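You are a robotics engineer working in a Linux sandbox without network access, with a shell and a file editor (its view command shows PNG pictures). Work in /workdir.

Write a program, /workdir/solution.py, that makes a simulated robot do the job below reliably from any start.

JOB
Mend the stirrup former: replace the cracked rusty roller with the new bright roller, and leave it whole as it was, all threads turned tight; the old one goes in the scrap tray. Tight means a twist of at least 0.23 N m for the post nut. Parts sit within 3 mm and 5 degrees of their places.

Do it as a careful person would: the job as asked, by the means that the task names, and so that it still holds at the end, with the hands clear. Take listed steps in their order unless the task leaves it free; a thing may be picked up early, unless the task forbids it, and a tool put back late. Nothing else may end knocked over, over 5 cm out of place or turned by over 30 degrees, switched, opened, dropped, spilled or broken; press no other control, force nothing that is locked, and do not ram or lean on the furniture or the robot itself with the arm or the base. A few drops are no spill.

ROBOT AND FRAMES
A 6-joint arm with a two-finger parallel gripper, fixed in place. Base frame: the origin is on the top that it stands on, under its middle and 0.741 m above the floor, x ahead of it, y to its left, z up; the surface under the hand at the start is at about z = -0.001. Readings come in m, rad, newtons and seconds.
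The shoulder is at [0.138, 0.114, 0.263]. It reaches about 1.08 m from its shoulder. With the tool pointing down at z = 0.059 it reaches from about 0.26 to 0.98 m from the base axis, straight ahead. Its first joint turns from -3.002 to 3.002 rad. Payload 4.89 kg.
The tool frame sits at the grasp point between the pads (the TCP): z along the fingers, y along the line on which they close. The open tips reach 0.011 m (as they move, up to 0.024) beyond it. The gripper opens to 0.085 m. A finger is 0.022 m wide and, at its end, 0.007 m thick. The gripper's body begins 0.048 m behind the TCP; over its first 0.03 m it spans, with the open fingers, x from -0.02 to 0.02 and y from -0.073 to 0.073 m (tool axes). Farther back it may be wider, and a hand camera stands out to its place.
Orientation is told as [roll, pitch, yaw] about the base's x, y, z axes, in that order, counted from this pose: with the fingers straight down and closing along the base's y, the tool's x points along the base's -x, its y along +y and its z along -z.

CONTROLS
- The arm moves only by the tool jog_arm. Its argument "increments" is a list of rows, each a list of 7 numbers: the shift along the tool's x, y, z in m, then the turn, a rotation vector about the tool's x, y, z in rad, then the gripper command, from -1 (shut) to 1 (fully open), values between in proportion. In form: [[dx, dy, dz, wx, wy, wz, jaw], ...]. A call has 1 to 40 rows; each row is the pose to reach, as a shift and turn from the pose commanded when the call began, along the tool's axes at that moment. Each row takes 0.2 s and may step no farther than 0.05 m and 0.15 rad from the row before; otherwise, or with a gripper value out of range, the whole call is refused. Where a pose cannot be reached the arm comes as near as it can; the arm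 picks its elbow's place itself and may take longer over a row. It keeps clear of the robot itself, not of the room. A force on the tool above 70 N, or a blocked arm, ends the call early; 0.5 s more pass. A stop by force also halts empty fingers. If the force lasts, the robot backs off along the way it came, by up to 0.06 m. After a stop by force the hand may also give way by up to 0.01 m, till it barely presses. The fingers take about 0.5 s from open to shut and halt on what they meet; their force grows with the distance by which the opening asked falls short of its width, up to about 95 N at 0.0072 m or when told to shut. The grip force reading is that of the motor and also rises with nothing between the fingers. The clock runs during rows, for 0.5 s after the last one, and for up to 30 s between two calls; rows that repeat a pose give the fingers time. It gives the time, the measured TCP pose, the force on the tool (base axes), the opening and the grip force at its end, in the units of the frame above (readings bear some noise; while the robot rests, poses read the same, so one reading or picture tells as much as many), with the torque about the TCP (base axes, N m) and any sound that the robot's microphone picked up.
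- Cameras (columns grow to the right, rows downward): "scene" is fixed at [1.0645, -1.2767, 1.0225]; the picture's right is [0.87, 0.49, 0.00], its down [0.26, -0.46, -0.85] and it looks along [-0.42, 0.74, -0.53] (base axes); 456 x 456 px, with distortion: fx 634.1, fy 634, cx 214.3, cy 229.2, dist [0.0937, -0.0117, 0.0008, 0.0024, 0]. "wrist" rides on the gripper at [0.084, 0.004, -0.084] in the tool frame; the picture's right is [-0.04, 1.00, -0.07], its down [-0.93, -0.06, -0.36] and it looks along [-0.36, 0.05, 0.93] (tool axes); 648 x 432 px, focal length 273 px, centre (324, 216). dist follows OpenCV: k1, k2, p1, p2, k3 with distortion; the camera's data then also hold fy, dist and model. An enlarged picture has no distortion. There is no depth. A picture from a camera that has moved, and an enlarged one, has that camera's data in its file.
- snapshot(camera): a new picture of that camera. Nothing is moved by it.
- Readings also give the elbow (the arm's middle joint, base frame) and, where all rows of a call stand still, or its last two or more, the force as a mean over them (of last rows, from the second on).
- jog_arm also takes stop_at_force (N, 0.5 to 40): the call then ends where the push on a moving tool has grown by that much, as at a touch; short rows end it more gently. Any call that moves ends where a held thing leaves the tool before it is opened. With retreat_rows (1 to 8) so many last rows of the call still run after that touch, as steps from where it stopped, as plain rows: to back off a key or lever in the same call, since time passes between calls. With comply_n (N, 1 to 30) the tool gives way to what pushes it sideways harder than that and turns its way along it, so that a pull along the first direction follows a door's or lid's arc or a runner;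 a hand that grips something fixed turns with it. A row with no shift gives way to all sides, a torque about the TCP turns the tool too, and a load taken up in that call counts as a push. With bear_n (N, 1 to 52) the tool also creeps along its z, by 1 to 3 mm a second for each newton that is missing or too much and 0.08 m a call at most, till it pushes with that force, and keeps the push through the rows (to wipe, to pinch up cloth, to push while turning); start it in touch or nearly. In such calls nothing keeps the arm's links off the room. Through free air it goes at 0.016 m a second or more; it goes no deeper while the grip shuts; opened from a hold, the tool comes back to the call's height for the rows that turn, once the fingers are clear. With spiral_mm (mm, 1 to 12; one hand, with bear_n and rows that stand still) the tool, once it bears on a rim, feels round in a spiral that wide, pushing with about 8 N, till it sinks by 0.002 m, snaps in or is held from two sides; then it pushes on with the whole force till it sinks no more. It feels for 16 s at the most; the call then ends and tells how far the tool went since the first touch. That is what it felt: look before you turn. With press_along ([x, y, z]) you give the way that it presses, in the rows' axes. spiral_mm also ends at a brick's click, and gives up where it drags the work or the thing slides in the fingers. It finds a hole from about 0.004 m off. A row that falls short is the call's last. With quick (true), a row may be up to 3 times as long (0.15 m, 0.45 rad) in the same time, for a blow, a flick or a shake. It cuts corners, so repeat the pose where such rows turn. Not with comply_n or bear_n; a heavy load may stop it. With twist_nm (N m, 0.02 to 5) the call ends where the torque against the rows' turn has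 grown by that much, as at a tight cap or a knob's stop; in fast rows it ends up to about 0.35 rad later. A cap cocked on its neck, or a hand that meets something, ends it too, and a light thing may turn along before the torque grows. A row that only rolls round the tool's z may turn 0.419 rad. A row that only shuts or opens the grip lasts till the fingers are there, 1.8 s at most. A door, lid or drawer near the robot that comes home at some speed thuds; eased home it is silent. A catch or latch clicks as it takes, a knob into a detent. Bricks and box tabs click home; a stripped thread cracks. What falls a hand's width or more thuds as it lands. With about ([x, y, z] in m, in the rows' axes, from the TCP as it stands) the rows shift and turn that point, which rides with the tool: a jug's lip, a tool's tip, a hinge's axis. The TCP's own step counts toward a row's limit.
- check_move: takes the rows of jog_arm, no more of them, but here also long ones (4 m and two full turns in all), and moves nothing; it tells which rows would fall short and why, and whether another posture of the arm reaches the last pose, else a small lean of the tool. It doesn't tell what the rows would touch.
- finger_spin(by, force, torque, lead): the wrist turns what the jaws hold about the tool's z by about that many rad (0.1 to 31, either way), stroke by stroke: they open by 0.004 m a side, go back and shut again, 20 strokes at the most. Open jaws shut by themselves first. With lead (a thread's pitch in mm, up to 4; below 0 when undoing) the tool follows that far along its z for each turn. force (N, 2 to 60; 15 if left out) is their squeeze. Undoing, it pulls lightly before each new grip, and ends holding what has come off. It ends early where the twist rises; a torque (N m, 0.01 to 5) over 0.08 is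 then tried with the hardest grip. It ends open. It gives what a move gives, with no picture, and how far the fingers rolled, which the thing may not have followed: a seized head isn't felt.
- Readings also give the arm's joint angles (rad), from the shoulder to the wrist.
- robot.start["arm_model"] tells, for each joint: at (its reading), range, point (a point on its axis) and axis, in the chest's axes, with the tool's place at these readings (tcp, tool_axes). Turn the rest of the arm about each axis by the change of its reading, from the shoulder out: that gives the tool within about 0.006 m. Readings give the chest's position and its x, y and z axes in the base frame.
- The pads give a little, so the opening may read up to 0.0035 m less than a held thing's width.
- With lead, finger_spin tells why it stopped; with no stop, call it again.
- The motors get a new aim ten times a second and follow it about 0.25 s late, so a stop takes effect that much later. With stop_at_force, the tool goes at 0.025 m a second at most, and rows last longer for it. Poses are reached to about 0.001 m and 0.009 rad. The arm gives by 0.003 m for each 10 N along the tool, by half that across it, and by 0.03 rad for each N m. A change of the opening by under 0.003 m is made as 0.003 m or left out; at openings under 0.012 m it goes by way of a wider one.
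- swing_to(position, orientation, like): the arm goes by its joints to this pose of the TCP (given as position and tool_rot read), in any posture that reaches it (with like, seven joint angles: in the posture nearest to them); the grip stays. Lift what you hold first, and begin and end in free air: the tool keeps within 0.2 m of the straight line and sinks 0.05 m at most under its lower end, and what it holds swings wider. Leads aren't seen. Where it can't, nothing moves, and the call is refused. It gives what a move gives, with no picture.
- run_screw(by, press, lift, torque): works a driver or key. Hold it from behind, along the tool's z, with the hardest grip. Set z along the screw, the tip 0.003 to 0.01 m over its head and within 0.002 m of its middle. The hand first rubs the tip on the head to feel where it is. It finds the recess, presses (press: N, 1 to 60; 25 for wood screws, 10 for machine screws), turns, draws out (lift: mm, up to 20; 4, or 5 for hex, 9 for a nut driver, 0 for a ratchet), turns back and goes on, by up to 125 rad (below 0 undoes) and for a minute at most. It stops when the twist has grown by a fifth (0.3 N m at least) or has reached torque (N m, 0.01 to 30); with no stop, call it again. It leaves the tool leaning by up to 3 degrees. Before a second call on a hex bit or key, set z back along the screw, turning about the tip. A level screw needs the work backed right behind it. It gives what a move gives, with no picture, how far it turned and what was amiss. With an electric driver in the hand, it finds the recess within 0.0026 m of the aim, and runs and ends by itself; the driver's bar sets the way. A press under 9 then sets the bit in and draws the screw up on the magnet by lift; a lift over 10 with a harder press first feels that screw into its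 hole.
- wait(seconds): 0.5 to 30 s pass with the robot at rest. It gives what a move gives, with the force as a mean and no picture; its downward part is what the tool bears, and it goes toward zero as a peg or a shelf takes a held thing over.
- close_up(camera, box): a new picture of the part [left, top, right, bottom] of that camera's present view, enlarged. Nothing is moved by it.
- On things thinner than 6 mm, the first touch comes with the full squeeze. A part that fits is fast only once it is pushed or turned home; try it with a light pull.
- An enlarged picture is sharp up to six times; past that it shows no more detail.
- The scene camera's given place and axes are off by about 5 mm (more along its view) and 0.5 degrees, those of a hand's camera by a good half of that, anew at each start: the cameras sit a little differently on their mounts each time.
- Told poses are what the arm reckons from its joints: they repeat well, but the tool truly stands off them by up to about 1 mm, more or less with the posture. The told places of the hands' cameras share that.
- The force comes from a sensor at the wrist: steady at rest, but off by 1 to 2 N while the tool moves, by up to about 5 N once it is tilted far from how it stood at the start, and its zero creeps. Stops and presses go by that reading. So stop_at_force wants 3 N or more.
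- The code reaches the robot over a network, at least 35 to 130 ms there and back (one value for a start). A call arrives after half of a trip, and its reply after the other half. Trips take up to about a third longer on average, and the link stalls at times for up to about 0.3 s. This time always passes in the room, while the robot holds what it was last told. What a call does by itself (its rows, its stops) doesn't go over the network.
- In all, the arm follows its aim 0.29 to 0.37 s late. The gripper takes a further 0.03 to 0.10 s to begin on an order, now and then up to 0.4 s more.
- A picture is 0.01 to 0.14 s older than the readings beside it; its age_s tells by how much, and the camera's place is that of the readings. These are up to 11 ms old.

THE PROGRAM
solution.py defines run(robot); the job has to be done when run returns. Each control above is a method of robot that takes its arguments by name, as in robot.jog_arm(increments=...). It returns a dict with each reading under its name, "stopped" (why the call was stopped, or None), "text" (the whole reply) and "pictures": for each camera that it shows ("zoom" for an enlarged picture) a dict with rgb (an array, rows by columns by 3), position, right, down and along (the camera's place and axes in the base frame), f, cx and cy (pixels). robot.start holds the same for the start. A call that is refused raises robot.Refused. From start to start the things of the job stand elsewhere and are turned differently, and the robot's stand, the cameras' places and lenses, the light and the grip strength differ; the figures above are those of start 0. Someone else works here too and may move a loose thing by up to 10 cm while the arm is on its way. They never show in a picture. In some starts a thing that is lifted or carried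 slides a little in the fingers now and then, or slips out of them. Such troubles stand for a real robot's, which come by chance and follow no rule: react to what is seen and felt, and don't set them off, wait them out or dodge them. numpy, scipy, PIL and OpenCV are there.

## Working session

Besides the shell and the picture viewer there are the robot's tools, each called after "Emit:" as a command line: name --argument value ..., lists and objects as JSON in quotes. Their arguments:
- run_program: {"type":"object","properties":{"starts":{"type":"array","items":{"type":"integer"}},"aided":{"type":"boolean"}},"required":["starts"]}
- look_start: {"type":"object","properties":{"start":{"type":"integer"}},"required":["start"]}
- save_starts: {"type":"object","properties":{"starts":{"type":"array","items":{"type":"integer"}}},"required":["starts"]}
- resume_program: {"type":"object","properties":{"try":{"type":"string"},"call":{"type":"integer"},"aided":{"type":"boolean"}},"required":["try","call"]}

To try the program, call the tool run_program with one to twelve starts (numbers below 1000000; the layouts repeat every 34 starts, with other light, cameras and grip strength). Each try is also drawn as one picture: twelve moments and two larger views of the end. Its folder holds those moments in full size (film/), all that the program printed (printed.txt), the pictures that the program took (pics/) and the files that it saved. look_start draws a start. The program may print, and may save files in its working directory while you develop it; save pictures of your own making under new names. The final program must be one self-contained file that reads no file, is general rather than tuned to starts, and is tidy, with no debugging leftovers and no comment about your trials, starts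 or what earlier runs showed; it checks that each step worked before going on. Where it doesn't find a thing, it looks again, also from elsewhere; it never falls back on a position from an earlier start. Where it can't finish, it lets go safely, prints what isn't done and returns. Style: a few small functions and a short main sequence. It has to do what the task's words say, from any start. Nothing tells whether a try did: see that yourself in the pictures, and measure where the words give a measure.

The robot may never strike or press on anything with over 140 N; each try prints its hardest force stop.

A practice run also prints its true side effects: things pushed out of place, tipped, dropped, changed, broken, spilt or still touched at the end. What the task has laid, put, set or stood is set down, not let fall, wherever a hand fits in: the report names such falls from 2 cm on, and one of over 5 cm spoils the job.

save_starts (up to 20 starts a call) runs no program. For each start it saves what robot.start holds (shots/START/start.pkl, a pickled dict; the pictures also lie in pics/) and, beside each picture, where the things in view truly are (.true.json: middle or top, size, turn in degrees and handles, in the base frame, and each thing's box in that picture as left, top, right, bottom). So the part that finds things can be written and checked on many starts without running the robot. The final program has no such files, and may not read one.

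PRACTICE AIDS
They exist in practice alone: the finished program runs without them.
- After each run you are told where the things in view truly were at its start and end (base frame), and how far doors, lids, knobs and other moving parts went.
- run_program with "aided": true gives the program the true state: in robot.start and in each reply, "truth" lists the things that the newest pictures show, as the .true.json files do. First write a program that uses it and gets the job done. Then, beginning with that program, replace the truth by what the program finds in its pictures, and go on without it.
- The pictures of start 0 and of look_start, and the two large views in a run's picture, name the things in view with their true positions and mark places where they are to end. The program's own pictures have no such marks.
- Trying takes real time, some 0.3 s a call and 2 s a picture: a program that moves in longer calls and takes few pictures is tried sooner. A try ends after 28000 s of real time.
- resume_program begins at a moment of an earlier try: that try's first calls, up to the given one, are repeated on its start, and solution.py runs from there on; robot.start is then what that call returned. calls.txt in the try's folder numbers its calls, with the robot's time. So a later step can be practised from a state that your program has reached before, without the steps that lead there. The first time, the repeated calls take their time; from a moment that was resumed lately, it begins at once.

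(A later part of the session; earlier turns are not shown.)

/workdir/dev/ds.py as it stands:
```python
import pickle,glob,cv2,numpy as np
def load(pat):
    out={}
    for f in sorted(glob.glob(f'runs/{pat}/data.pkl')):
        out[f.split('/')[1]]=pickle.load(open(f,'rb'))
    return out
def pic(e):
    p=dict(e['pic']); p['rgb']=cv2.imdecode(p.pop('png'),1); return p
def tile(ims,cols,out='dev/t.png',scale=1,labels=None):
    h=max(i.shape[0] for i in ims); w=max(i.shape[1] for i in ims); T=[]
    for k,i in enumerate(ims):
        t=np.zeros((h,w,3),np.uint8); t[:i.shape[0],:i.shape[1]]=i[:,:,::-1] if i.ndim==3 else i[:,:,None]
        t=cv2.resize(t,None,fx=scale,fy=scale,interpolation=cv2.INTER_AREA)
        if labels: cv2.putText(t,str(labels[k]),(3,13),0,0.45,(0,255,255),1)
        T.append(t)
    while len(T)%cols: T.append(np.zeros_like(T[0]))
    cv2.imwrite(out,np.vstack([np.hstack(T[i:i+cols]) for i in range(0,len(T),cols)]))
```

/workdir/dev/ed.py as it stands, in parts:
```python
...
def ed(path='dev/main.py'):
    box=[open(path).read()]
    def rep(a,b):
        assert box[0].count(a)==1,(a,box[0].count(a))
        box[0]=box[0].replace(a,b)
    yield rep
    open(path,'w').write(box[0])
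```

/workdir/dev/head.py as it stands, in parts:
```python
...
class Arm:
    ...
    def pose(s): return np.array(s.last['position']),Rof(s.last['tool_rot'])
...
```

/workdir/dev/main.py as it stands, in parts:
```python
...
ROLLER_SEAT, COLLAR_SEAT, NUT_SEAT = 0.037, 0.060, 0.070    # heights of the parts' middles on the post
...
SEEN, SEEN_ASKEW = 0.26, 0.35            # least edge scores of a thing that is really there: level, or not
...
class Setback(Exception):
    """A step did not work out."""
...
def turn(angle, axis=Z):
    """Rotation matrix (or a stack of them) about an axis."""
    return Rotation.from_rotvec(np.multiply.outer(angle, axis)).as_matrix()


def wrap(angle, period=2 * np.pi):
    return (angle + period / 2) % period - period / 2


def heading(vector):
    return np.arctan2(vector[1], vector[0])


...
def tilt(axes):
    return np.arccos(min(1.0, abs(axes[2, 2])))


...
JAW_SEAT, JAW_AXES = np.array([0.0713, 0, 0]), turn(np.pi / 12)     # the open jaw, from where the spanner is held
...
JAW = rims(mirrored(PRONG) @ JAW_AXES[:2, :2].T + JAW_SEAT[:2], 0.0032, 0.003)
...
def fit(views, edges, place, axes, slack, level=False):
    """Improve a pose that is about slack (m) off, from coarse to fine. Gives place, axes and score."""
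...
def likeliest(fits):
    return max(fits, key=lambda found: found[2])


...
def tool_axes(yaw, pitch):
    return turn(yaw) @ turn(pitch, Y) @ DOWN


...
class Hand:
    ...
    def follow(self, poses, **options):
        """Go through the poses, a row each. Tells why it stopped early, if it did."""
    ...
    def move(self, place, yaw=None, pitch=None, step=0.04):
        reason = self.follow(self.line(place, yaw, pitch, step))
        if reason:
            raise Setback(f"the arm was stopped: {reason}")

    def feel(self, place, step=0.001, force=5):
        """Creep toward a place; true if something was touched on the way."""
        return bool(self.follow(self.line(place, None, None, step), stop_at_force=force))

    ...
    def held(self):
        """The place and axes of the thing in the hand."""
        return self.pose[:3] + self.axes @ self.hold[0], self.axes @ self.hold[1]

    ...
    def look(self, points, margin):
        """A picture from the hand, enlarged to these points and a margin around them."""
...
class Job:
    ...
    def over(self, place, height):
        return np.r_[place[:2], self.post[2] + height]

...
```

```bash
cd /workdir && sed -n 330,640p dev/main.py
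```

```text
    solved = least_squares(errors, np.r_[np.zeros(6), places[-1]], x_scale=0.001).x
    return solved[:6], solved[6:]


# ---------------------------------------------------------------- moving

def tool_axes(yaw, pitch):
    return turn(yaw) @ turn(pitch, Y) @ DOWN


def tip_reach(opening):
    """How far the fingertips stand beyond the TCP at this opening."""
    return np.sqrt(0.0575 ** 2 - (opening / 2 - 0.0055) ** 2) - 0.033


def easy_yaw(place):
    """The yaw at which the last joint is in the middle of its range."""
    return heading(place - SHOULDER) - np.arcsin(0.136 / max(flat_size(place - SHOULDER), 0.2))


def reachable_yaw(yaw, place):
    """The nearest yaw that the last joint's range allows at a place."""
    return easy_yaw(place) + np.clip(wrap(yaw - easy_yaw(place)), -WRIST_RANGE, WRIST_RANGE)


def clearance(points, tips, axes, opening):
    """The least gap between the points and a hand whose fingertips stand about tips."""
    x, y, back = ((tips - points) @ axes).T
    gaps = np.maximum(np.abs(x) - np.interp(back, [0.03, 0.055, 0.08, 0.085], [0.011, 0.02, 0.03, 0.11]),
                      np.abs(y) - opening / 2 - np.interp(back, [0, 0.02, 0.055], [0.007, 0.013, 0.045]))
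    return gaps[back > 0].min(initial=1.0)


class Hand:
    """The gripper with its camera. A pose is a place, a yaw and a pitch in the base frame."""

    def __init__(self, robot):
        self.robot, self.opening = robot, 0.085
        self.mount, self.cast = np.zeros(6), 0.0    # the camera's corrections
        self.load, self.hold = None, None           # the thing held, and its pose in the tool's frame
        self.note(robot.start)
        self.first = View(robot.start["pictures"]["wrist"]), self.at, self.axes

    def note(self, reply, aim=None):
        """Take in a reply, keeping to the pose aimed at if it was reached. Tells why the call stopped."""
        joints, angles, reason = reply["joint angles"], reply["tool_rot"], reply["stopped"] or ""
        self.at, self.width = np.array(reply["position"]), reply["width"]
        self.axes = Rotation.from_euler("xyz", angles).as_matrix() @ DOWN
        yaw = joints[0] - joints[-1]
        self.pose = np.r_[self.at, yaw + wrap(angles[2] - yaw), angles[1]]
        if aim is not None and not reason and np.linalg.norm(aim[:3] - self.at) < 0.002:
            self.pose = 0.8 * aim + 0.2 * self.pose
        if self.load and ("left the tool" in reason or self.width < self.load.width - 0.005):
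            lost, self.load = self.load, None
            lost.place = np.r_[self.at[:2], lost.place[2]]
            raise Setback(f"the {lost.name} slipped out of the fingers")
        return reason

    def follow(self, poses, **options):
        """Go through the poses, a row each. Tells why it stopped early, if it did."""
        jaw = float(np.clip(self.opening / 0.0425 - 1, -1, 1))
        for first in range(0, len(poses), 40):
            part, axes = poses[first:first + 40], tool_axes(*self.pose[3:])
            leap = part[0] - self.pose
            if np.linalg.norm(leap[:3]) > 0.049 or np.linalg.norm(leap[3:]) > 0.149:
                return "the way is out of reach"
            turns = Rotation.from_matrix([axes.T @ tool_axes(*pose[3:]) for pose in part]).as_rotvec()
            rows = np.c_[(np.array(part) - self.pose)[:, :3] @ axes, turns, np.full(len(part), jaw)].tolist()
            reason = self.note(self.robot.jog_arm(increments=rows, **options), part[-1])
            if reason:
                return reason
        return ""

    def line(self, place, yaw, pitch, step):
        """Poses on the straight way to this one; a yaw or pitch of None is kept as it is."""
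        yaw = self.pose[3] if yaw is None else reachable_yaw(yaw, place)
        way = np.r_[place, yaw, self.pose[4] if pitch is None else pitch] - self.pose
        count = int(max(np.linalg.norm(way[:3]) / step, np.linalg.norm(way[3:]) / 0.13)) + 1
        return [self.pose + way * (k + 1) / count for k in range(count)]

    def move(self, place, yaw=None, pitch=None, step=0.04):
        reason = self.follow(self.line(place, yaw, pitch, step))
        if reason:
            raise Setback(f"the arm was stopped: {reason}")

    def feel(self, place, step=0.001, force=5):
        """Creep toward a place; true if something was touched on the way."""
        return bool(self.follow(self.line(place, None, None, step), stop_at_force=force))

    def orbit(self, middle, angle, **options):
        """Turn slowly about an upright axis through middle. Tells why it stopped early, if it did."""
        return self.follow([np.r_[middle + turn(part) @ (self.pose[:3] - middle), self.pose[3] + part, self.pose[4]]
                            for part in np.linspace(0, angle, 21)[1:]], **options)

    def grip(self, opening):
        self.opening = opening
        self.follow([self.pose])

    def held(self):
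        """The place and axes of the thing in the hand."""
        return self.pose[:3] + self.axes @ self.hold[0], self.axes @ self.hold[1]

    def let_go(self):
        if self.load:
            self.load.place, self.load.axes = self.held()
        self.load = None
        self.grip(self.width + 0.014)

    def look(self, points, margin):
        """A picture from the hand, enlarged to these points and a margin around them."""
        view, at, axes = self.first
        points = at + (np.atleast_2d(points) - self.at) @ self.axes @ axes.T
        uv, size = view.project(points), np.array(view.rgb.shape[1::-1])
        span = np.ptp(uv, axis=0) + 2 * margin / view.pixel_size(points[0])
        reach = size * np.clip((span / size).max() / 2, 1 / 12, 1 / 2)
        middle = np.clip((uv.min(0) + uv.max(0)) / 2, reach, size - reach)
        reply = self.robot.close_up(camera="wrist", box=np.r_[middle - reach, middle + reach].astype(int).tolist())
        return View(reply["pictures"]["zoom"], self.mount, self.cast)


# ---------------------------------------------------------------- the job

class Job:
    """The things on the bench and the steps that handle them."""

    def __init__(self, robot):
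        self.robot, self.hand = robot, Hand(robot)
        upright = [np.eye(3)]
        self.former = Thing("former", FORMER, swivels(72))
        self.tray = Thing("scrap tray", TRAY, swivels(36, np.pi), (), (-1, 0.25))
        self.spanner = Thing("spanner", SPANNER, swivels(72), swivels(72, axes=turn(np.pi, X)), (-1, 1), 0.019, 0.01)
        self.old = Thing("rusty roller", ROLLER, upright, LEANING, (0.14, 1), 0.046)
        self.new = Thing("bright roller", ROLLER, upright, LEANING, (-1, 0.2), 0.046)
        self.collar = Thing("collar", COLLAR, upright, LEANING, (0.25, 1), 0.036)
        self.nut = Thing("nut", NUT, swivels(6, np.pi / 3), LEANING, (-1, 0.3), 0.017, 0.002)
        self.post, self.front = np.zeros(3), 0.0    # the post's foot; the yaw that puts the camera at the front
        self.spots, self.spanner_rest = [], None    # places to put parts down; the pose the spanner was found in
        self.bumps = np.zeros((0, 3))               # where the hand met something that was not seen

    def bench(self, x, y):
        """A point on the bench, given along and across the former from the post's foot."""
        return self.post + turn(self.front - np.pi / 2) @ [x, y, 0]

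    def behind(self, points):
        """How far points lie beyond the post, on the side where the leaflet stands."""
        return (points - self.post) @ turn(self.front)[:, 0]

    def over(self, place, height):
        return np.r_[place[:2], self.post[2] + height]

    def travel(self, place, height=LOW, yaw=None, pitch=0.0):
        """Go straight up, across and straight down to a height over a place."""
        hand, goal = self.hand, self.over(place, height)
        level = max(hand.pose[2], goal[2], self.post[2] + LOW)
        if level > hand.pose[2] + 0.003:
            hand.move(np.r_[hand.pose[:2], level], step=0.012 if hand.load else 0.03)
        hand.move(np.r_[goal[:2], level], yaw, pitch, 0.03 if hand.load else 0.04)
        if level > goal[2] + 0.001:
            hand.move(goal)

    def hover(self, place, height):
        """Go to look at a place, from as nearly above it as the arm reaches."""
        out = place - SHOULDER
        self.travel(SHOULDER + out * np.clip(flat_size(out), 0.265, 0.84) / flat_size(out), height, self.front)

    def obstacles(self, but):
        things = self.former, self.tray, self.spanner, self.old, self.new, self.collar, self.nut
        return np.vstack([self.bumps, *[thing.points(thing.place, thing.axes) for thing in things
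                                        if thing is not but and thing.place is not None]])

    def persist(self, step, tries=6):
        """Do a step, each time beginning with an empty hand, until it works out."""
        for left in reversed(range(tries)):
            try:
                self.empty_hand()
                return step()
            except Setback as setback:
                print(f"Setback: {setback}.")
                if not left:
                    raise

    # ------------------------------------------------------------ finding

    def find_former(self):
        """Look down on the reddest places of the scene, one after another, until the former is among them."""
        self.travel(self.hand.pose, HIGH)
        scores, points = redness(View(self.robot.snapshot(camera="scene")["pictures"]["scene"]))
        while scores.max() >= 0:
            spot = points[np.unravel_index(scores.argmax(), scores.shape)]
            scores[flat_size(points - spot) < 0.2] = -1
            self.front = easy_yaw(spot)
            self.hover(spot, HIGH)
            view = self.hand.look(spot, 0.4)
            place, axes, score = likeliest(fit([view], FORMER, *guess, 0.004, True)
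                                           for guess in propose(view, FORMER, swivels(72), spot, 0.2, 0.003))
            if score > 0.4:
                self.former.place, self.former.axes = place, axes
                self.post, self.front = place, heading(axes[:, 0]) + np.pi / 2
                return
        raise Setback("the former was not found")

    def calibrate(self):
        """Correct the camera by views of the collar from all round; the nut gives plain grey and the post's axis."""
        hand, outside = self.hand, COLLAR[flat_size(COLLAR) > 0.01]
        views, places, place = [], [], self.over(self.post, COLLAR_SEAT)
        hand.mount = np.zeros(6)
        for height, swing in (0.22, 0), (0.135, -2), (0.135, 0), (0.135, 2):
            self.travel(self.post, height, easy_yaw(self.post) + swing)
            views.append(hand.look(place, 0.04))
            guess = propose(views[-1], outside, [np.eye(3)], place, 0.02, 0.001)[0]
            place, _, score = fit(views[-1:], outside, *guess, 0.0015, True)
            if score < SEEN:
                raise Setback("the collar was not seen on the post")
            places.append(place)
        hand.mount, self.collar.place = solve_mount(views, places)
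        views = [View(view.picture, hand.mount) for view in views[1:]]
        guess = propose(views[0], NUT, swivels(6, np.pi / 3), self.collar.place + 0.01 * Z, 0.004, 0.0005)[0]
        self.nut.place, self.nut.axes, score = fit(views, NUT, *guess, 0.0006, True)
        if score < SEEN:
            raise Setback("the nut was not seen on the post")
        hand.cast = np.median([view.warmth(self.nut.face(self.nut.place, self.nut.axes)) for view in views])
        self.post = np.r_[self.nut.place[:2], self.collar.place[2] - COLLAR_SEAT]
        self.gauge_height(views[0].axes @ Z)

    def gauge_height(self, camera_up):
        """Touch the collar on both sides of the nut, and shift all that was seen to the height felt."""
        hand = self.hand
        hand.opening = 0.026
        reach = COLLAR_SEAT + self.collar.half + tip_reach(hand.opening)
        self.travel(self.post, reach + 0.02, self.choose_grasp(self.nut, self.nut.place, self.nut.axes, 0)[0])
        if not hand.feel(self.over(self.post, reach - 0.018)):
            raise Setback("the collar was not felt")
        error = hand.at[2] + 0.0003 - reach - self.post[2]
        hand.mount[:3] += error * camera_up
        for place in self.post, self.nut.place, self.collar.place:
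            place[2] += error
        self.former.place, self.old.place = self.post, self.over(self.post, ROLLER_SEAT)

    def possible(self, thing, place, axes):
        """Whether a thing can lie so: not in the air, and not where a piece of the former looks like it tipped over."""
        if tilt(axes) > ASKEW and thing.encloses(self.former.points(self.post, self.former.axes), place, axes):
            return False
        return -0.008 < place[2] - thing.half - self.post[2] < (0.085 if flat_size(place - self.post) < 0.125 else 0.03)

    def examine(self, thing, place, axes, height=LOW):
        """Measure a thing from two sides, near where it is thought to be. Gives its pose, or None."""
        aside = self.bench(0.05 + 0.35 * height, 0) - self.post
        self.hover(place + np.copysign(1, aside @ place) * aside, min(HIGH, height + 0.07))
        views = [self.hand.look(thing.points(place, axes), 0.03)]
        for place, axes in thing.glimpse(views[0], [place], 0.025)[:1]:
            self.hover(place, min(HIGH, height + 0.5 * thing.radius * (thing.radius > 0.05)))
            views.append(self.hand.look(thing.points(place, axes), 0.015))
            place, axes, score = likeliest(fit(views, thing.edges, place, axes, 0.0015, level)
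                                           for level in (True, False))
            if convincing(axes, score) and self.possible(thing, place, axes):
                return place, axes if tilt(axes) > ASKEW else levelled(axes)
        return None

    def scan(self, thing, spot):
        """Look for a thing on one piece of the bench, from high up and then closely. Gives its pose, or None."""
        self.hover(spot, HIGH)
        view = self.hand.look(spot, 0.1 + 0.6 * thing.radius)
        levels = [0.007] if thing.radius > 0.05 else [0, 0.025, 0.055]
        for guess in thing.glimpse(view, [spot + (level + thing.half) * Z for level in levels], 0.1)[:2]:
            if (rough := self.examine(thing, *guess, HIGH - 0.02)) and (pose := self.examine(thing, *rough)):
                return pose
        return None

    def search(self, thing, expected):
        """Look over the bench piece by piece, outward from where the thing is expected. Gives its pose."""
        spots = [self.over(expected, 0) + 0.17 * np.array([x, y, 0]) for x in range(-2, 3) for y in range(-2, 3)]
        for spot in sorted(spots, key=lambda spot: flat_size(spot - expected)):
            if flat_size(spot - STAND) > 0.3 and flat_size(spot - self.bench(0.1, -0.05)) < 0.42:
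                with suppress(Setback):
                    if pose := self.scan(thing, spot):
                        return pose
        raise Setback(f"the {thing.name} was not found")

    def locate(self, thing):
        """Measure a thing where it was last; search for it if it is not there or has not been seen yet."""
        if thing.place is None:
            pose = self.search(thing, self.bench(0.25, 0.06 if thing is self.spanner else -0.08))
        else:
            pose = self.examine(thing, thing.place, thing.axes) or self.search(thing, thing.place)
        thing.place, thing.axes = pose

    def survey(self):
        """Find the loose things, and rate the bench in front of the former as a place to put parts."""
        self.locate(self.tray)
        self.locate(self.new)
        middle = self.bench(0.05, -0.15)
        self.hover(middle, HIGH)
        image, inside, points = self.hand.look(middle, 0.4).from_above(middle, 0.25, 0.004)
        grey = cv2.GaussianBlur(np.log(image + 20.0), (0, 0), 1)
        marks = np.hypot(cv2.Sobel(grey, -1, 1, 0), cv2.Sobel(grey, -1, 0, 1)).max(2) + ~inside
        clutter = cv2.dilate(marks, cv2.getStructuringElement(cv2.MORPH_ELLIPSE, (21, 21)))
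        usable = (self.behind(points) < -0.03) & (np.abs(flat_size(points - SHOULDER) - 0.6) < 0.19)
        cost = flat_size(points - self.post) + 0.3 * np.maximum(clutter - 0.3, 0)
        self.spots = points[usable][np.argsort(cost[usable])]

    def free_spot(self, part):
        """Where the part's middle would be on the best empty piece of bench."""
        outlines, middles = self.obstacles(part), np.array([self.bench(0.02, 0), self.tray.place])
        for spot in self.spots:
            if flat_size(outlines - spot).min() > 0.05 and flat_size(middles - spot).min() > 0.1:
                return spot + part.half * Z
        raise Setback("there is no free place on the bench")

    # ------------------------------------------------------------ handling

    def fitting_yaw(self, thing, axes):
```

```bash
cd /workdir && sed -n 640,920p dev/main.py; cat dev/expF.py dev/jaw.py dev/build.py dev/wrap.py dev/ed.py
```

```text
    def fitting_yaw(self, thing, axes):
        """A yaw at which the fingers fit on a thing, and the angle after which that repeats."""
        if thing is self.spanner:
            return heading(-axes[:, 0]), 2 * np.pi
        if tilt(axes) > ASKEW:
            return heading(axes[:, 2]), np.pi
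        return (heading(axes[:, 1]), np.pi / 3) if thing is self.nut else (self.front, np.pi / 18)

    def choose_grasp(self, thing, place, axes, pitch):
        """The yaw and the place of the TCP that suit a thing in this pose and keep the hand clear."""
        best, period = self.fitting_yaw(thing, axes)
        points = self.obstacles(thing)
        points = points[flat_size(points - place) > thing.width / 2 + 0.001]

        def merit(yaw, tips):
            gap = clearance(points, tips, tool_axes(yaw, pitch), thing.width + 0.014)
            misfit = 0.3 * flat_size(tips - place) + 0.05 * wrap(yaw - best, period) ** 2
            ease = 0.04 * pitch * np.cos(yaw - heading(place - SHOULDER)) - 0.002 * abs(wrap(yaw - self.front))
            return min(4 * gap - 0.009, gap, 0.008) - misfit + ease

        options = [(yaw, place - thing.bite * Z + turn(yaw) @ X * shift * thing.radius) for shift in (0, 0.25, -0.25)
                   for yaw in reachable_yaw(best + np.arange(36) * np.pi / 18, place)]
        yaw, tips = max(options, key=lambda option: merit(*option))
        return yaw, tips - tip_reach(thing.width) * tool_axes(yaw, pitch)[:, 2]

    def straddle(self, thing, pitch=0.0):
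        """Bring the open fingers down on both sides of a thing."""
        hand = self.hand
        yaw, place = self.choose_grasp(thing, thing.place, thing.axes, pitch)
        hand.opening = thing.width + 0.014
        self.travel(place, LOW, yaw, pitch)
        if not hand.feel(place + (thing.half + 0.012) * Z, 0.005):
            hand.feel(place, 0.002)
        if np.linalg.norm(hand.at - place) > max(0.0025, thing.bite - 0.004):
            sides = np.outer([-1, 1], hand.axes[:, 1]) * (hand.opening / 2 + 0.004)
            self.bumps = np.vstack([self.bumps, hand.at + sides - (tip_reach(hand.opening) - 0.002) * Z])
            raise Setback(f"the fingers did not get down beside the {thing.name}")

    def clasp(self, thing):
        """Shut the fingers on a thing; open ones touch it gently first."""
        if self.hand.opening > 0:
            self.hand.grip(thing.width - 0.001)
        self.hand.grip(0)
        if not -0.003 < self.hand.width - thing.width < 0.004:
            raise Setback(f"the {thing.name} was not gripped")

    def take(self, thing):
        """Grip a thing that has just been measured, leaning the hand where the arm needs that."""
        hand = self.hand
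        if thing is self.nut and flat_size(thing.place - self.post) < 0.003:
            self.unscrew()
        else:
            places = [thing.place] if thing in (self.nut, self.spanner) else [thing.place, self.post]
            lack = max(NEAR - flat_size(place - SHOULDER) for place in places)
            self.straddle(thing, 0.09 + 3 * lack if lack > 0 else 0)
        self.clasp(thing)
        best, period = self.fitting_yaw(thing, thing.axes)
        thing.axes = turn(wrap(hand.pose[3] - best, period)) @ thing.axes      # the fingers swing it into line
        hand.load, hand.hold = thing, ((thing.place - hand.at) @ hand.axes * [1, 0, 1], hand.axes.T @ thing.axes)

    def check_hold(self):
        """Look at the part in the hand: it has to be square, and may have slid a little along the fingers."""
        hand, part = self.hand, self.hand.load
        meant, axes = hand.held()
        view = hand.look(part.points(meant, axes), 0.012)
        place, axes, score = fit([view], part.edges, meant, axes, 0.001)
        seen, expected = (place - view.eye) @ hand.axes, (meant - view.eye) @ hand.axes
        slide = seen[2] * expected[0] / seen[0] - expected[2]
        hand.hold = hand.hold[0] + slide * Z, hand.hold[1]
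        if score < SEEN or abs(slide) > 0.004 or tilt(axes) > 0.04 + 0.001 / part.radius:
            raise Setback(f"the {part.name} is not square in the fingers")

    def put(self, place, axes=np.eye(3)):
        """Carry the thing in the hand to a place, as upright as it gets, and lower it until it rests there."""
        hand, thing, threading = self.hand, self.hand.load, flat_size(place - self.post) < 0.001
        x, _, z = hand.hold[1][:, 2]
        pitch = np.clip(wrap(np.arctan2(x, -z) - 0.45, np.pi) + 0.45, -0.45, 0.85)
        if threading and abs(pitch) > (0.03 if thing is self.nut else 0.4):
            raise Setback(f"the {thing.name} has to be gripped anew")
        self.travel(place, LOW, self.choose_grasp(thing, place, axes, pitch)[0], pitch)
        if threading:
            self.check_hold()
        middle, axes = hand.held()
        goal = hand.pose[:3] + place - middle + (np.abs(thing.points(0, axes)[:, 2]).max() - thing.half) * Z
        hand.move(self.over(goal, LOW))
        if not hand.feel(goal + 0.006 * Z, 0.002 if threading else 0.004):
            hand.feel(goal - 0.006 * Z)
        if threading and (thing is self.nut or hand.at[2] > goal[2] + 0.002):
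            hand.follow([hand.pose] * 3, bear_n=10, spiral_mm=4)
        if hand.at[2] > goal[2] + (0.003 if threading else 0.008):
            self.bumps = self.bumps if threading else np.vstack([self.bumps, hand.held()[0]])
            raise Setback(f"the {thing.name} did not get down to its place")

    def empty_hand(self):
        """Put down what is still held, the spanner on its rest, and open the fingers."""
        hand = self.hand
        if hand.load:
            self.put(*(self.spanner_rest if hand.load is self.spanner else [self.free_spot(hand.load)]))
        if hand.opening == 0:
            hand.let_go()

    def bring(self, thing, place, within, axes=np.eye(3)):
        """Move a thing to a place, unless it is there already, and see that it is."""
        def in_place():
            self.locate(thing)
            return (flat_size(thing.place - place) < within and abs(thing.place[2] - place[2]) < 0.002 + within / 4
                    and (thing is not self.spanner or thing.axes[:, 0] @ axes[:, 0] > 0.97))

        if not in_place():
            self.take(thing)
            self.put(place, axes)
            self.hand.let_go()
            if not in_place():
                raise Setback(f"the {thing.name} is not in its place")

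    # ------------------------------------------------------------ the nut

    def twist_nut(self, angle, limit):
        """Turn the nut a little with the hardest grip; true if it followed all the way."""
        hand = self.hand
        self.straddle(self.nut)
        self.clasp(self.nut)
        across_flats = hand.width
        return not hand.orbit(hand.pose[:3], angle, twist_nm=limit) and hand.width < across_flats + 0.001

    def spin(self, by, lead):
        """Run the nut along its thread between the fingers. Tells why that stopped, if it did."""
        reply = self.robot.finger_spin(by=by, force=25, torque=TIGHT, lead=lead)
        self.hand.opening = 0
        return self.hand.note(reply)

    def run_down(self):
        """Spin the nut down until it resists, with the fingers staying at the height of its seat."""
        for _ in range(4):
            if self.spin(31, 0.05):
                return

    def unscrew(self):
        """Spin the nut off its thread; it is then still between the fingers."""
        hand = self.hand
        if self.nut.place[2] > self.post[2] + NUT_SEAT + 0.004:
            self.straddle(self.nut)
            self.spin(np.pi, 1.5)                   # at the thread's very end it does not turn backward
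        elif not self.twist_nut(0.5, 2.0):
            raise Setback("the nut is too tight for the fingers")
        while "come off" not in (reason := self.spin(-31, -1.5)):
            if reason or hand.at[2] - tip_reach(self.nut.width) > self.post[2] + NUT_START + 0.003:
                raise Setback("the nut did not come off")
        self.nut.place, self.nut.axes = hand.at - (tip_reach(self.nut.width) - self.nut.bite) * Z, np.eye(3)

    def use_spanner(self):
        """Slide the open jaw onto the nut, turn it by a twelfth of a turn and draw it off again."""
        hand, swing, back = self.hand, 0.55, 0.036
        self.locate(self.spanner)
        self.spanner_rest = self.spanner_rest or (self.spanner.place, self.spanner.axes)
        self.take(self.spanner)
        crank = wrap(heading(hand.held()[1] @ JAW_AXES[:, 0]) - hand.pose[3])

        def awkwardness(way):
            grips = [self.post + turn(way - crank + angle) @ X * 0.09 for angle in (0, swing)]
            return max(max(self.behind(grip), NEAR - flat_size(grip - SHOULDER),
                           abs(wrap(heading(grip - self.post) - easy_yaw(grip))) - 2.6) for grip in grips)

        way = min(heading(self.nut.axes[:, 1]) + np.arange(6) * np.pi / 3, key=awkwardness)
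        forward = turn(way) @ X
        self.travel(self.post - back * forward + turn(way - crank) @ JAW_SEAT, LOW, way - crank)
        for rise in 0.012, 0:
            place, axes = hand.held()
            place, axes, score = fit([hand.look(place + axes @ JAW_SEAT, 0.03)], JAW, place, axes, 0.002)
            if score < SEEN or tilt(axes) > 0.15:
                raise Setback("the spanner is not square in the fingers")
            twist = wrap(way - heading(axes @ JAW_AXES[:, 0]))
            seated = self.over(self.post, NUT_SEAT + 0.0057) - turn(twist) @ (place + axes @ JAW_SEAT - hand.at)
            hand.move(seated - back * forward + rise * Z, hand.pose[3] + twist, step=0.01)
        hand.feel(seated, force=15)
        engaged, yaw = (seated - hand.at) @ forward < 0.004, hand.pose[3]
        if engaged:
            hand.orbit(self.post, swing, stop_at_force=35)
        hand.move(hand.pose[:3] - back * turn(hand.pose[3] - yaw) @ forward, step=0.005)
        if not engaged:
            raise Setback("the spanner did not go onto the nut")

    # ------------------------------------------------------------ the steps

    def loosen_nut(self):
        """Start the nut with the fingers or, if it is too tight for them, with the spanner."""
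        for _ in range(2):
            self.locate(self.nut)
            loose = self.twist_nut(0.5, 2.0)
            self.hand.let_go()
            if loose:
                return
            self.locate(self.nut)
            try:
                self.use_spanner()
            finally:
                with suppress(Setback):
                    self.persist(self.stow_spanner, 3)
        raise Setback("the nut is still tight")

    def stow_spanner(self):
        if self.spanner_rest:
            self.bring(self.spanner, self.spanner_rest[0], 0.015, self.spanner_rest[1])

    def park(self, part):
        self.bring(part, self.free_spot(part), 0.02)

    def scrap(self):
        self.locate(self.tray)
        self.bring(self.old, self.over(self.tray.place, 0.004 + self.old.half), 0.03)
        self.locate(self.tray)
        if flat_size(self.old.place - self.tray.place) > 0.04:
            raise Setback("the tray has been moved")

    def fit_on(self, part, seat):
        self.bring(part, self.over(self.post, seat), 0.002)

    def screw_on(self):
        """Start the nut on its thread, run it down, and see that it is home and holds the twist."""
        nut, home = self.nut, self.over(self.post, NUT_SEAT)
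        self.locate(nut)
        self.take(nut)
        self.put(self.over(self.post, NUT_START))
        self.hand.load, nut.place = None, self.over(self.post, NUT_START)
        self.spin(4 * np.pi, 1.5)
        for _ in range(4):
            self.hand.let_go()
            self.locate(nut)
            if flat_size(nut.place - home) > 0.002 or tilt(nut.axes) > ASKEW:
                break
            seated, nut.place = nut.place[2] < home[2] + 0.002, home
            if not self.twist_nut(-0.5, TIGHT):
                if seated:
                    return
                break
            self.run_down()
        raise Setback("the nut did not go home")


def run(robot):
    job = Job(robot)
    steps = [("find the former", job.find_former),
             ("measure the post", job.calibrate),
             ("find the tray and the new roller", job.survey),
             ("loosen the nut", job.loosen_nut),
             ("take off the nut", lambda: job.park(job.nut)),
             ("take off the collar", lambda: job.park(job.collar)),
             ("put the old roller in the tray", job.scrap),
             ("fit the new roller", lambda: job.fit_on(job.new, ROLLER_SEAT)),
             ("fit the collar", lambda: job.fit_on(job.collar, COLLAR_SEAT)),
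             ("screw the nut on tight", job.screw_on),
             ("see that the old roller is still in the tray", job.scrap),
             ("see that the spanner is on its rest", job.stow_spanner)]
    try:
        while steps:
            job.persist(steps[0][1])
            steps.pop(0)
        print("The former is mended.")
    except (Setback, robot.Refused) as reason:
        print(f"Gave up ({reason}). Not done: {'; '.join(name for name, _ in steps)}.")
    with suppress(Setback, robot.Refused):
        job.persist(lambda: job.travel(job.hand.pose, HIGH))

def _run(robot):
    job = Job(robot)
    job.persist(job.find_former); job.persist(job.calibrate); job.locate(job.tray)
    def once():
        job.locate(job.nut)
        try: job.use_spanner()
        finally: job.persist(job.stow_spanner, 3)
    for k in range(2):
        with suppress(Setback): job.persist(once, 3); print('used')
"""per spanner attempt: python3 dev/jaw.py PATTERN"""
import sys,re; sys.path.insert(0,'dev')
from replay import *
num=lambda s:np.array(re.split(r'[ ,]+',s.strip()),float)
for k,E in load(sys.argv[1]).items():
    L=open(f'runs/{k}/log.txt').read().split('\n'); T={e['tag']:e for e in E}
    ref=[e for e in E if 'mount' in e]
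    if not ref: continue
    mount,post=ref[0]['mount'],ref[0]['post']
    calls={int(l.split()[0]):l for l in L if re.match(r'\d+ ',l)}
    P=lambda n:num(re.search(r' p \[(.*?)\]',calls[n])[1]); Rr=lambda n:num(re.search(r' r \[(.*?)\]',calls[n])[1])
    for n,l in calls.items():
        if '] 15 ->' in l and str(n-2) in T:
            e=T[str(n-2)]; v=View(pic(e),mount); c,t=true(e,'spanner'); ax=turn(np.radians(t['yaw']))
            p,a,s=likeliest(fit([v],JAW,c+dz*Z,ax,0.002) for dz in(-0.003,0,0.003))
            H=turn(e['rot'][2]); up=a[:,2]@H
            seat=p+a@JAW_SEAT-e['pos']; seat=P(n-1)+turn(Rr(n-1)[2]-e['rot'][2])@seat
            way=heading(a@JAW_AXES[:,0])+Rr(n-1)[2]-e['rot'][2]; nt=e['truth']['post nut']
            print(k[4:],n,'went %.1f'%(flat_size(P(n)-P(n-1))*1e3),'score %.2f'%s,'pitch/roll',np.degrees(up[:2]).round(1),'seat-post',((seat-post)@turn(way)*1e3).round(1),'post err',((post+.07*Z-nt['centre'])@turn(way)*1e3).round(1),'yaw err %.1f'%np.degrees(wrap(way-np.radians(nt['yaw']),np.pi/3)),'tt',t['tilt'],'w',e['width'])
"""python3 dev/build.py main wrap [exp] [RUN:CALL]  -> solution.py ; RUN:CALL embeds the job state saved there as _BLOB"""
import sys,re,pickle,base64
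src=''
for f in sys.argv[1:]:
    if ':' in f:
        r,n=f.split(':'); src+='\n_BLOB = %r\n'%base64.b64encode(pickle.load(open(f'runs/{r}/states.pkl','rb'))[int(n)])
    else: src+=open('dev/'+f+'.py').read()
open('solution.py','w').write(src)


# ---- development logging ----
import pickle as _pk, time as _time, builtins as _b
_LOG = open('log.txt', 'w'); _DATA = []; TRUTH = {}
np.set_printoptions(precision=2, suppress=True, linewidth=200)
def log(*a): _b.print(*a, file=_LOG, flush=True)
def print(*a): log('PRINT', *a); _b.print(*a)
_NAMES = {'nut':'post nut','collar':'brass collar','rusty roller':'cracked rusty roller','bright roller':'bright roller','scrap tray':'scrap tray','spanner':'combination spanner'}
def _err(thing, place, axes):
    t = TRUTH.get(_NAMES.get(thing.name))
    if not t: return 'at %s tilt %.1f' % (place*1e3, np.degrees(tilt(axes)))
    c = np.array(t['centre']) + (0.02*turn(np.radians(t['yaw']))[:,0] if thing.name=='spanner' else 0)
    return 'err %s tilt %.1f (true %s)' % ((place-c)*1e3, np.degrees(tilt(axes)), t['tilt'])
_fit = fit; _S = []; _F = []
def fit(*a):
    r = _fit(*a); _S.append(r[2]); _F.append(r); return r
_glimpse = Thing.glimpse
def _g(self, view, middles, half):
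    _S.clear(); t=_time.process_time(); r = _glimpse(self, view, middles, half)
    if _DATA: _DATA[-1].update(thing=self.name, middles=middles, half=half, cast=view.cast, mount=_JOB[0].hand.mount.copy(), post=_JOB[0].post.copy())
    n = 3*len(middles)
    w = None if not r else view.warmth(r[0][0] + np.c_[circle(0.74*self.radius), np.full(36, np.copysign(self.half, r[0][1][2,2]))] @ r[0][1].T)
    log('  GLIMPSE', self.name, 'half', half, np.sort(_S[:n])[::-1][:3], np.sort(_S[n:])[::-1][:3], len(r), 'none' if not r else _err(self, *r[0])+' warm %.2f'%w, '%.1fs'%(_time.process_time()-t)); return r
Thing.glimpse = _g
_JOB = []
def _trace(name):
    f = getattr(Job, name)
    def g(self, *a, **k):
        _JOB[:] = [self]; _S.clear(); _F.clear()
        if name not in ('examine',): log('>', name, *[getattr(x, 'name', x) for x in a[:1]])
        try: r = f(self, *a, **k)
        finally:
            if name == 'check_hold' and _F: log('  HELD', self.hand.load.name, self.hand.hold[0]*1e3, 'fit', (_F[-1][0]-self.hand.at) @ self.hand.axes*1e3, 'score %.2f' % _S[-1], _err(self.hand.load, self.hand.held()[0], _F[-1][1]))
            if name == 'use_spanner': log('  JAW', [(round(s, 2), round(np.degrees(tilt(x)), 1)) for p, x, s in _F[-2:]])
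        if name == 'examine': log('  EXAMINE', a[0].name, 'high' if len(a) > 3 else 'low', bool(r), 'score %.2f' % max(_S[-2:]), _err(a[0], *likeliest(_F[-2:])[:2]))
        if name == 'find_former': log('  FORMER', np.array(_S), self.post*1e3)
        if name == 'gauge_height': log('  CAL', self.hand.mount*1e3, _err(self.nut, self.nut.place, self.nut.axes), 'post', self.post*1e3, 'cast %.2f' % self.hand.cast)
        if name == 'twist_nut': log('  TWIST', a, r, self.hand.width)
        return r
    setattr(Job, name, g)
for _n in 'find_former calibrate gauge_height examine search survey straddle check_hold put unscrew twist_nut use_spanner loosen_nut stow_spanner park scrap fit_on screw_on'.split():
    if hasattr(Job, _n): _trace(_n)
_STATES = {}
_persist = Job.persist
def _p(self, step, tries=6):
    if tries == 6:
        st = {k: (dict(place=v.place, axes=v.axes) if isinstance(v, Thing) else v) for k, v in vars(self).items() if k not in ('robot', 'hand')}
        st['spots'] = np.array(st['spots'])[:3000]
        first = self.hand.first; pic = dict(first[0].picture); pic['rgb'] = pic['rgb'].shape
        st['hand'] = dict(opening=self.hand.opening, mount=self.hand.mount, cast=self.hand.cast, first=(pic, first[1], first[2]))
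        _STATES[self.robot.n] = _pk.dumps(st); log('STATE', self.robot.n)
        _pk.dump(_STATES, open('states.pkl', 'wb'))
    return _persist(self, step, tries)
Job.persist = _p
def _restore(robot, blob):
    import base64
    st = _pk.loads(base64.b64decode(blob)); h = st.pop('hand')
    pic = h['first'][0]; pic['rgb'] = np.zeros(pic['rgb'], np.uint8)
    robot.start = dict(robot.wait(seconds=0.5), pictures=dict(wrist=pic))
    job = Job(robot)
    job.hand.first, job.hand.opening, job.hand.mount = (View(pic), *h['first'][1:]), h['opening'], h['mount']
    job.hand.cast = h.get('cast', 0.0)
    for k, v in st.items():
        if isinstance(v, dict): vars(getattr(job, k)).update(v)
        else: setattr(job, k, v)
    _JOB[:] = [job]
    return job
def _truth(robot, *names):
    robot.snapshot(camera='wrist'); robot.snapshot(camera='scene')
    for n in names: t = TRUTH[_NAMES[n]]; print('TRUE', n, np.round((np.array(t['centre']) - _JOB[0].post)*1e3, 1), 'yaw', t['yaw'], 'tilt', t['tilt'])
class _Spy:
    def __init__(s, robot):
        s._r, s.start, s.Refused, s.n, s.last = robot, robot.start, robot.Refused, 0, robot.start
        for t in robot.start.get('truth', []): TRUTH[t['name']] = t
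    def __getattr__(s, name):
        def call(**kw):
            r = getattr(s._r, name)(**kw); s.n += 1
            k = {a: (b if a != 'increments' else '%d rows %s' % (len(b), np.round(b[-1], 4).tolist())) for a, b in kw.items()}
            for t in r.get('truth', []): TRUTH[t['name']] = t
            if 'position' in r: s.last = r
            if name in ('snapshot', 'close_up'):
                for cam, p in r['pictures'].items():
                    p = dict(p); p['png'] = cv2.imencode('.jpg', p.pop('rgb'), [cv2.IMWRITE_JPEG_QUALITY, 98, cv2.IMWRITE_JPEG_SAMPLING_FACTOR, cv2.IMWRITE_JPEG_SAMPLING_FACTOR_444])[1]
                    _DATA.append(dict(tag=str(s.n), cam=cam, pic=p, truth=dict(TRUTH), pos=s.last['position'], rot=s.last['tool_rot'], width=s.last['width']))
                log(s.n, name, k, r.get('position'))
            else:
                log(s.n, name, *k.values(), '-> t', r.get('time_s'), 'p', r.get('position'), 'r', r.get('tool_rot'), 'F', r.get('ft_force'), 'T', r.get('torque'), 'w', r.get('width'), 'g', r.get('finger_force'), (r.get('stopped') or '')[:200])
                known = ('time_s','position','tool_rot','ft_force','torque','width','finger_force','joint angles','elbow','chest','joints allow','truth','mean force','stopped','stops so far')
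                for l in r['text'].split('\n'):
                    if not l.startswith(known): log('     |', l[:300])
            return r
        return call
_run = run
def run(robot):
    try: _run(_Spy(robot))
    finally: _pk.dump(_DATA, open('data.pkl', 'wb'))
"""tiny helper: with ed() as rep: rep(old,new)"""
from contextlib import contextmanager
@contextmanager
def ed(path='dev/main.py'):
    box=[open(path).read()]
    def rep(a,b):
        assert box[0].count(a)==1,(a,box[0].count(a))
        box[0]=box[0].replace(a,b)
    yield rep
    open(path,'w').write(box[0])
```

```bash
cd /workdir && cat > /tmp/e.py <<'EOF'
import sys; sys.path.insert(0,'dev')
from ed import ed
with ed() as rep:
    rep('''    def use_spanner(self):
''','''    def aim_jaw(self, seat, way):
        """Look at the open jaw of the spanner in the hand, and bring it to a place: level and pointing this way."""
        hand = self.hand
        place, axes = hand.held()
        view = hand.look(place + axes @ JAW_SEAT, 0.03)
        place, axes, score = likeliest(fit([view], JAW, place, axes @ turn(dip, Y), 0.002) for dip in (0, 0.14, -0.14))
        if score < SEEN or tilt(axes) > 0.25:
            raise Setback("the spanner is not square in the fingers")
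        hand.hold = (place - hand.at) @ hand.axes, hand.axes.T @ axes
        yaw, pitch = hand.pose[3] + wrap(way - heading(axes @ JAW_AXES[:, 0])), hand.righting_pitch()
        hand.move(seat - tool_axes(yaw, pitch) @ (hand.hold[0] + hand.hold[1] @ JAW_SEAT), yaw, pitch, 0.01)

    def use_spanner(self):
''')
    rep('''        for rise in 0.012, 0:
            place, axes = hand.held()
            place, axes, score = fit([hand.look(place + axes @ JAW_SEAT, 0.03)], JAW, place, axes, 0.002)
            if score < SEEN or tilt(axes) > 0.15:
                raise Setback("the spanner is not square in the fingers")
            twist = wrap(way - heading(axes @ JAW_AXES[:, 0]))
            seated = self.over(self.post, NUT_SEAT + 0.0057) - turn(twist) @ (place + axes @ JAW_SEAT - hand.at)
            hand.move(seated - back * forward + rise * Z, hand.pose[3] + twist, step=0.01)
        hand.feel(seated, force=15)
''','''        for rise in 0.012, 0:
            self.aim_jaw(self.over(self.post - back * forward, JAW_HEIGHT + rise), way)
        seated = hand.pose[:3] + back * forward
        if hand.feel(seated, force=10) and (seated - hand.at) @ forward > 0.004:
            hand.follow([hand.pose] * 3, bear_n=10, spiral_mm=3, press_along=(forward @ hand.axes).tolist())
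''')
    rep('''TIGHT = 0.4 ''','''JAW_HEIGHT = 0.0757                      # of the spanner's jaw on the nut, clear of the collar
TIGHT = 0.4 ''')
    rep('''    def let_go(self):
''','''    def righting_pitch(self):
        """The pitch at which the thing in the hand is as upright as it gets."""
        x, _, z = self.hold[1][:, 2]
        return np.clip(wrap(np.arctan2(x, -z) - 0.45, np.pi) + 0.45, -0.45, 0.85)

    def let_go(self):
''')
    rep('''        x, _, z = hand.hold[1][:, 2]
        pitch = np.clip(wrap(np.arctan2(x, -z) - 0.45, np.pi) + 0.45, -0.45, 0.85)
''','''        pitch = hand.righting_pitch()
''')
    rep('''        options = [(yaw, place - thing.bite * Z + turn(yaw) @ X * shift * thing.radius) for shift in (0, 0.25, -0.25)
''','''        shifts = np.array([0, 1, -1]) * min(thing.radius / 4, 0.015)
        options = [(yaw, place - thing.bite * Z + turn(yaw) @ X * shift) for shift in shifts
''')
    rep("self.spanner_rest[0], 0.015,","self.spanner_rest[0], 0.03,")
EOF
python3 /tmp/e.py; cat dev/replay.py; ls runs | tail -20; grep -n "spanner" runs/036_start25/log.txt | grep -E "GLIMPSE|EXAMINE|PRINT" | cut -c1-200 | head -60
```

```text
"""Replay the glimpses of logged runs: python3 dev/replay.py PATTERN [thing]"""
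import sys,time; sys.path.insert(0,'dev')
from ds import *
import main as M
from main import *
np.set_printoptions(precision=2,suppress=True,linewidth=200)
NAMES = {'nut':'post nut','collar':'brass collar','rusty roller':'cracked rusty roller','bright roller':'bright roller','scrap tray':'scrap tray','spanner':'combination spanner'}
class R:
    start=pickle.load(open('shots/0/start.pkl','rb'))
job=Job(R); TH={t.name:t for t in vars(job).values() if isinstance(t,Thing)}
def true(e,name):
    t=e['truth'][NAMES[name]]
    return np.array(t['centre'])+(0.02*turn(np.radians(t['yaw']))[:,0] if name=='spanner' else 0),t
if __name__=='__main__':
  S=[]; f0=M.fit
  def f(*a):
    r=f0(*a); S.append(r); return r
  M.fit=f
  for k,E in load(sys.argv[1]).items():
    for e in E:
        if 'thing' not in e or (len(sys.argv)>2 and e['thing']!=sys.argv[2]): continue
        th=TH[e['thing']]; S.clear(); v=View(pic(e),e['mount']); r=th.glimpse(v,e['middles'],e['half']); c,t=true(e,th.name)
        S.sort(key=lambda r:-r[2])
        print(k,e['tag'].rjust(3),th.name.ljust(13),e['half'],'in' if np.abs(c-e['middles'][0])[:2].max()<e['half'] else '--',' | '.join('%.2f d%3.0f z%3.0f t%2.0f'%(s,flat_size(p-c)*1e3,(p-c)[2]*1e3,np.degrees(tilt(a))) for p,a,s in S[:3]))
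031_start31
031_start33
031_start6
032_start33
033_start14
034_start3
035_start102
035_start109
035_start112
035_start124
035_start126
035_start127
035_start129
035_start131
035_start132
035_start134
036_start109
036_start132
036_start25
036_start26
58:  GLIMPSE spanner half 0.1 [0.37 0.24 0.21] [0.34 0.26 0.23] 1 err [-2.32  1.11 -5.39] tilt 0.0 (true 7) warm 0.08 0.8s
61:  GLIMPSE spanner half 0.025 [0.43 0.24 0.22] [0.43 0.26 0.25] 1 err [ 1.35 -7.23 17.62] tilt 0.0 (true 7) warm 0.14 0.7s
64:  EXAMINE spanner high True score 0.43 err [-0.84  0.   -0.43] tilt 6.5 (true 7)
68:  GLIMPSE spanner half 0.025 [0.39 0.24 0.21] [0.4  0.31 0.26] 1 err [-1.88 -4.15 10.73] tilt 0.0 (true 7) warm 0.07 0.6s
72:  EXAMINE spanner low True score 0.37 err [-0.52 -1.51  2.06] tilt 4.9 (true 7)
100:  GLIMPSE spanner half 0.025 [0.35 0.23 0.23] [0.39 0.29 0.28] 1 err [-1.68 -4.97 10.84] tilt 0.0 (true 7) warm 0.08 0.6s
104:  EXAMINE spanner low True score 0.42 err [-0.7  -0.47 -1.01] tilt 6.2 (true 7)
105:PRINT Setback: the spanner did not go onto the nut.
118:  GLIMPSE spanner half 0.025 [0.38 0.24 0.23] [0.42 0.3  0.26] 1 err [-2.17 -4.35 10.02] tilt 0.0 (true 7) warm 0.08 0.6s
122:  EXAMINE spanner low True score 0.43 err [-0.65 -0.54 -1.02] tilt 6.4 (true 7)
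150:  GLIMPSE spanner half 0.025 [0.37 0.23 0.22] [0.41 0.33 0.3 ] 1 err [-1.96 -4.75 10.36] tilt 0.0 (true 7) warm 0.08 0.6s
154:  EXAMINE spanner low True score 0.38 err [-0.36 -2.27  2.17] tilt 5.0 (true 7)
155:PRINT Setback: the spanner did not go onto the nut.
168:  GLIMPSE spanner half 0.025 [0.38 0.23 0.23] [0.43 0.29 0.28] 1 err [-1.68 -5.3  10.68] tilt 0.0 (true 7) warm 0.08 0.6s
172:  EXAMINE spanner low True score 0.43 err [-0.53 -0.48 -1.26] tilt 6.3 (true 7)
201:  GLIMPSE spanner half 0.025 [0.37 0.3  0.22] [0.42 0.28 0.23] 1 err [-1.75 -3.04  5.92] tilt 0.0 (true 6) warm 0.08 0.6s
205:  EXAMINE spanner low True score 0.41 err [-0.27  0.38 -1.05] tilt 6.3 (true 6)
219:  GLIMPSE spanner half 0.025 [0.36 0.23 0.23] [0.41 0.29 0.24] 1 err [-1.56 -3.97  9.44] tilt 0.0 (true 6) warm 0.08 0.6s
223:  EXAMINE spanner low True score 0.42 err [-0.45  0.11 -0.79] tilt 6.3 (true 6)
245:  GLIMPSE spanner half 0.025 [0.36 0.23 0.22] [0.39 0.3  0.3 ] 1 err [-2.37 -4.09 10.01] tilt 0.0 (true 7) warm 0.07 0.6s
249:  EXAMINE spanner low True score 0.43 err [-1.05  0.1  -0.55] tilt 6.2 (true 7)
250:PRINT Setback: the spanner is not square in the fingers.
263:  GLIMPSE spanner half 0.025 [0.35 0.23 0.21] [0.42 0.27 0.22] 1 err [-0.69 -2.26 -1.68] tilt 7.6 (true 7) warm 0.08 0.7s
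267:  EXAMINE spanner low True score 0.36 err [-1.33 -0.29 -2.26] tilt 6.9 (true 7)
295:  GLIMPSE spanner half 0.025 [0.38 0.23 0.22] [0.42 0.27 0.23] 1 err [-2.5  -4.7   9.92] tilt 0.0 (true 7) warm 0.08 0.6s
299:  EXAMINE spanner low True score 0.42 err [-1.17 -0.64 -1.13] tilt 6.2 (true 7)
300:PRINT Setback: the spanner did not go onto the nut.
313:  GLIMPSE spanner half 0.025 [0.37 0.22 0.22] [0.42 0.32 0.28] 1 err [-2.1  -4.69 10.28] tilt 0.0 (true 7) warm 0.07 0.6s
317:  EXAMINE spanner low True score 0.37 err [-0.75 -2.19  2.08] tilt 4.9 (true 7)
339:  GLIMPSE spanner half 0.025 [0.36 0.25 0.22] [0.41 0.34 0.28] 1 err [-1.35 -4.82 10.88] tilt 0.0 (true 7) warm 0.07 0.6s
343:  EXAMINE spanner low True score 0.38 err [-0.25 -1.65  2.25] tilt 4.8 (true 7)
344:PRINT Setback: the spanner is not square in the fingers.
```

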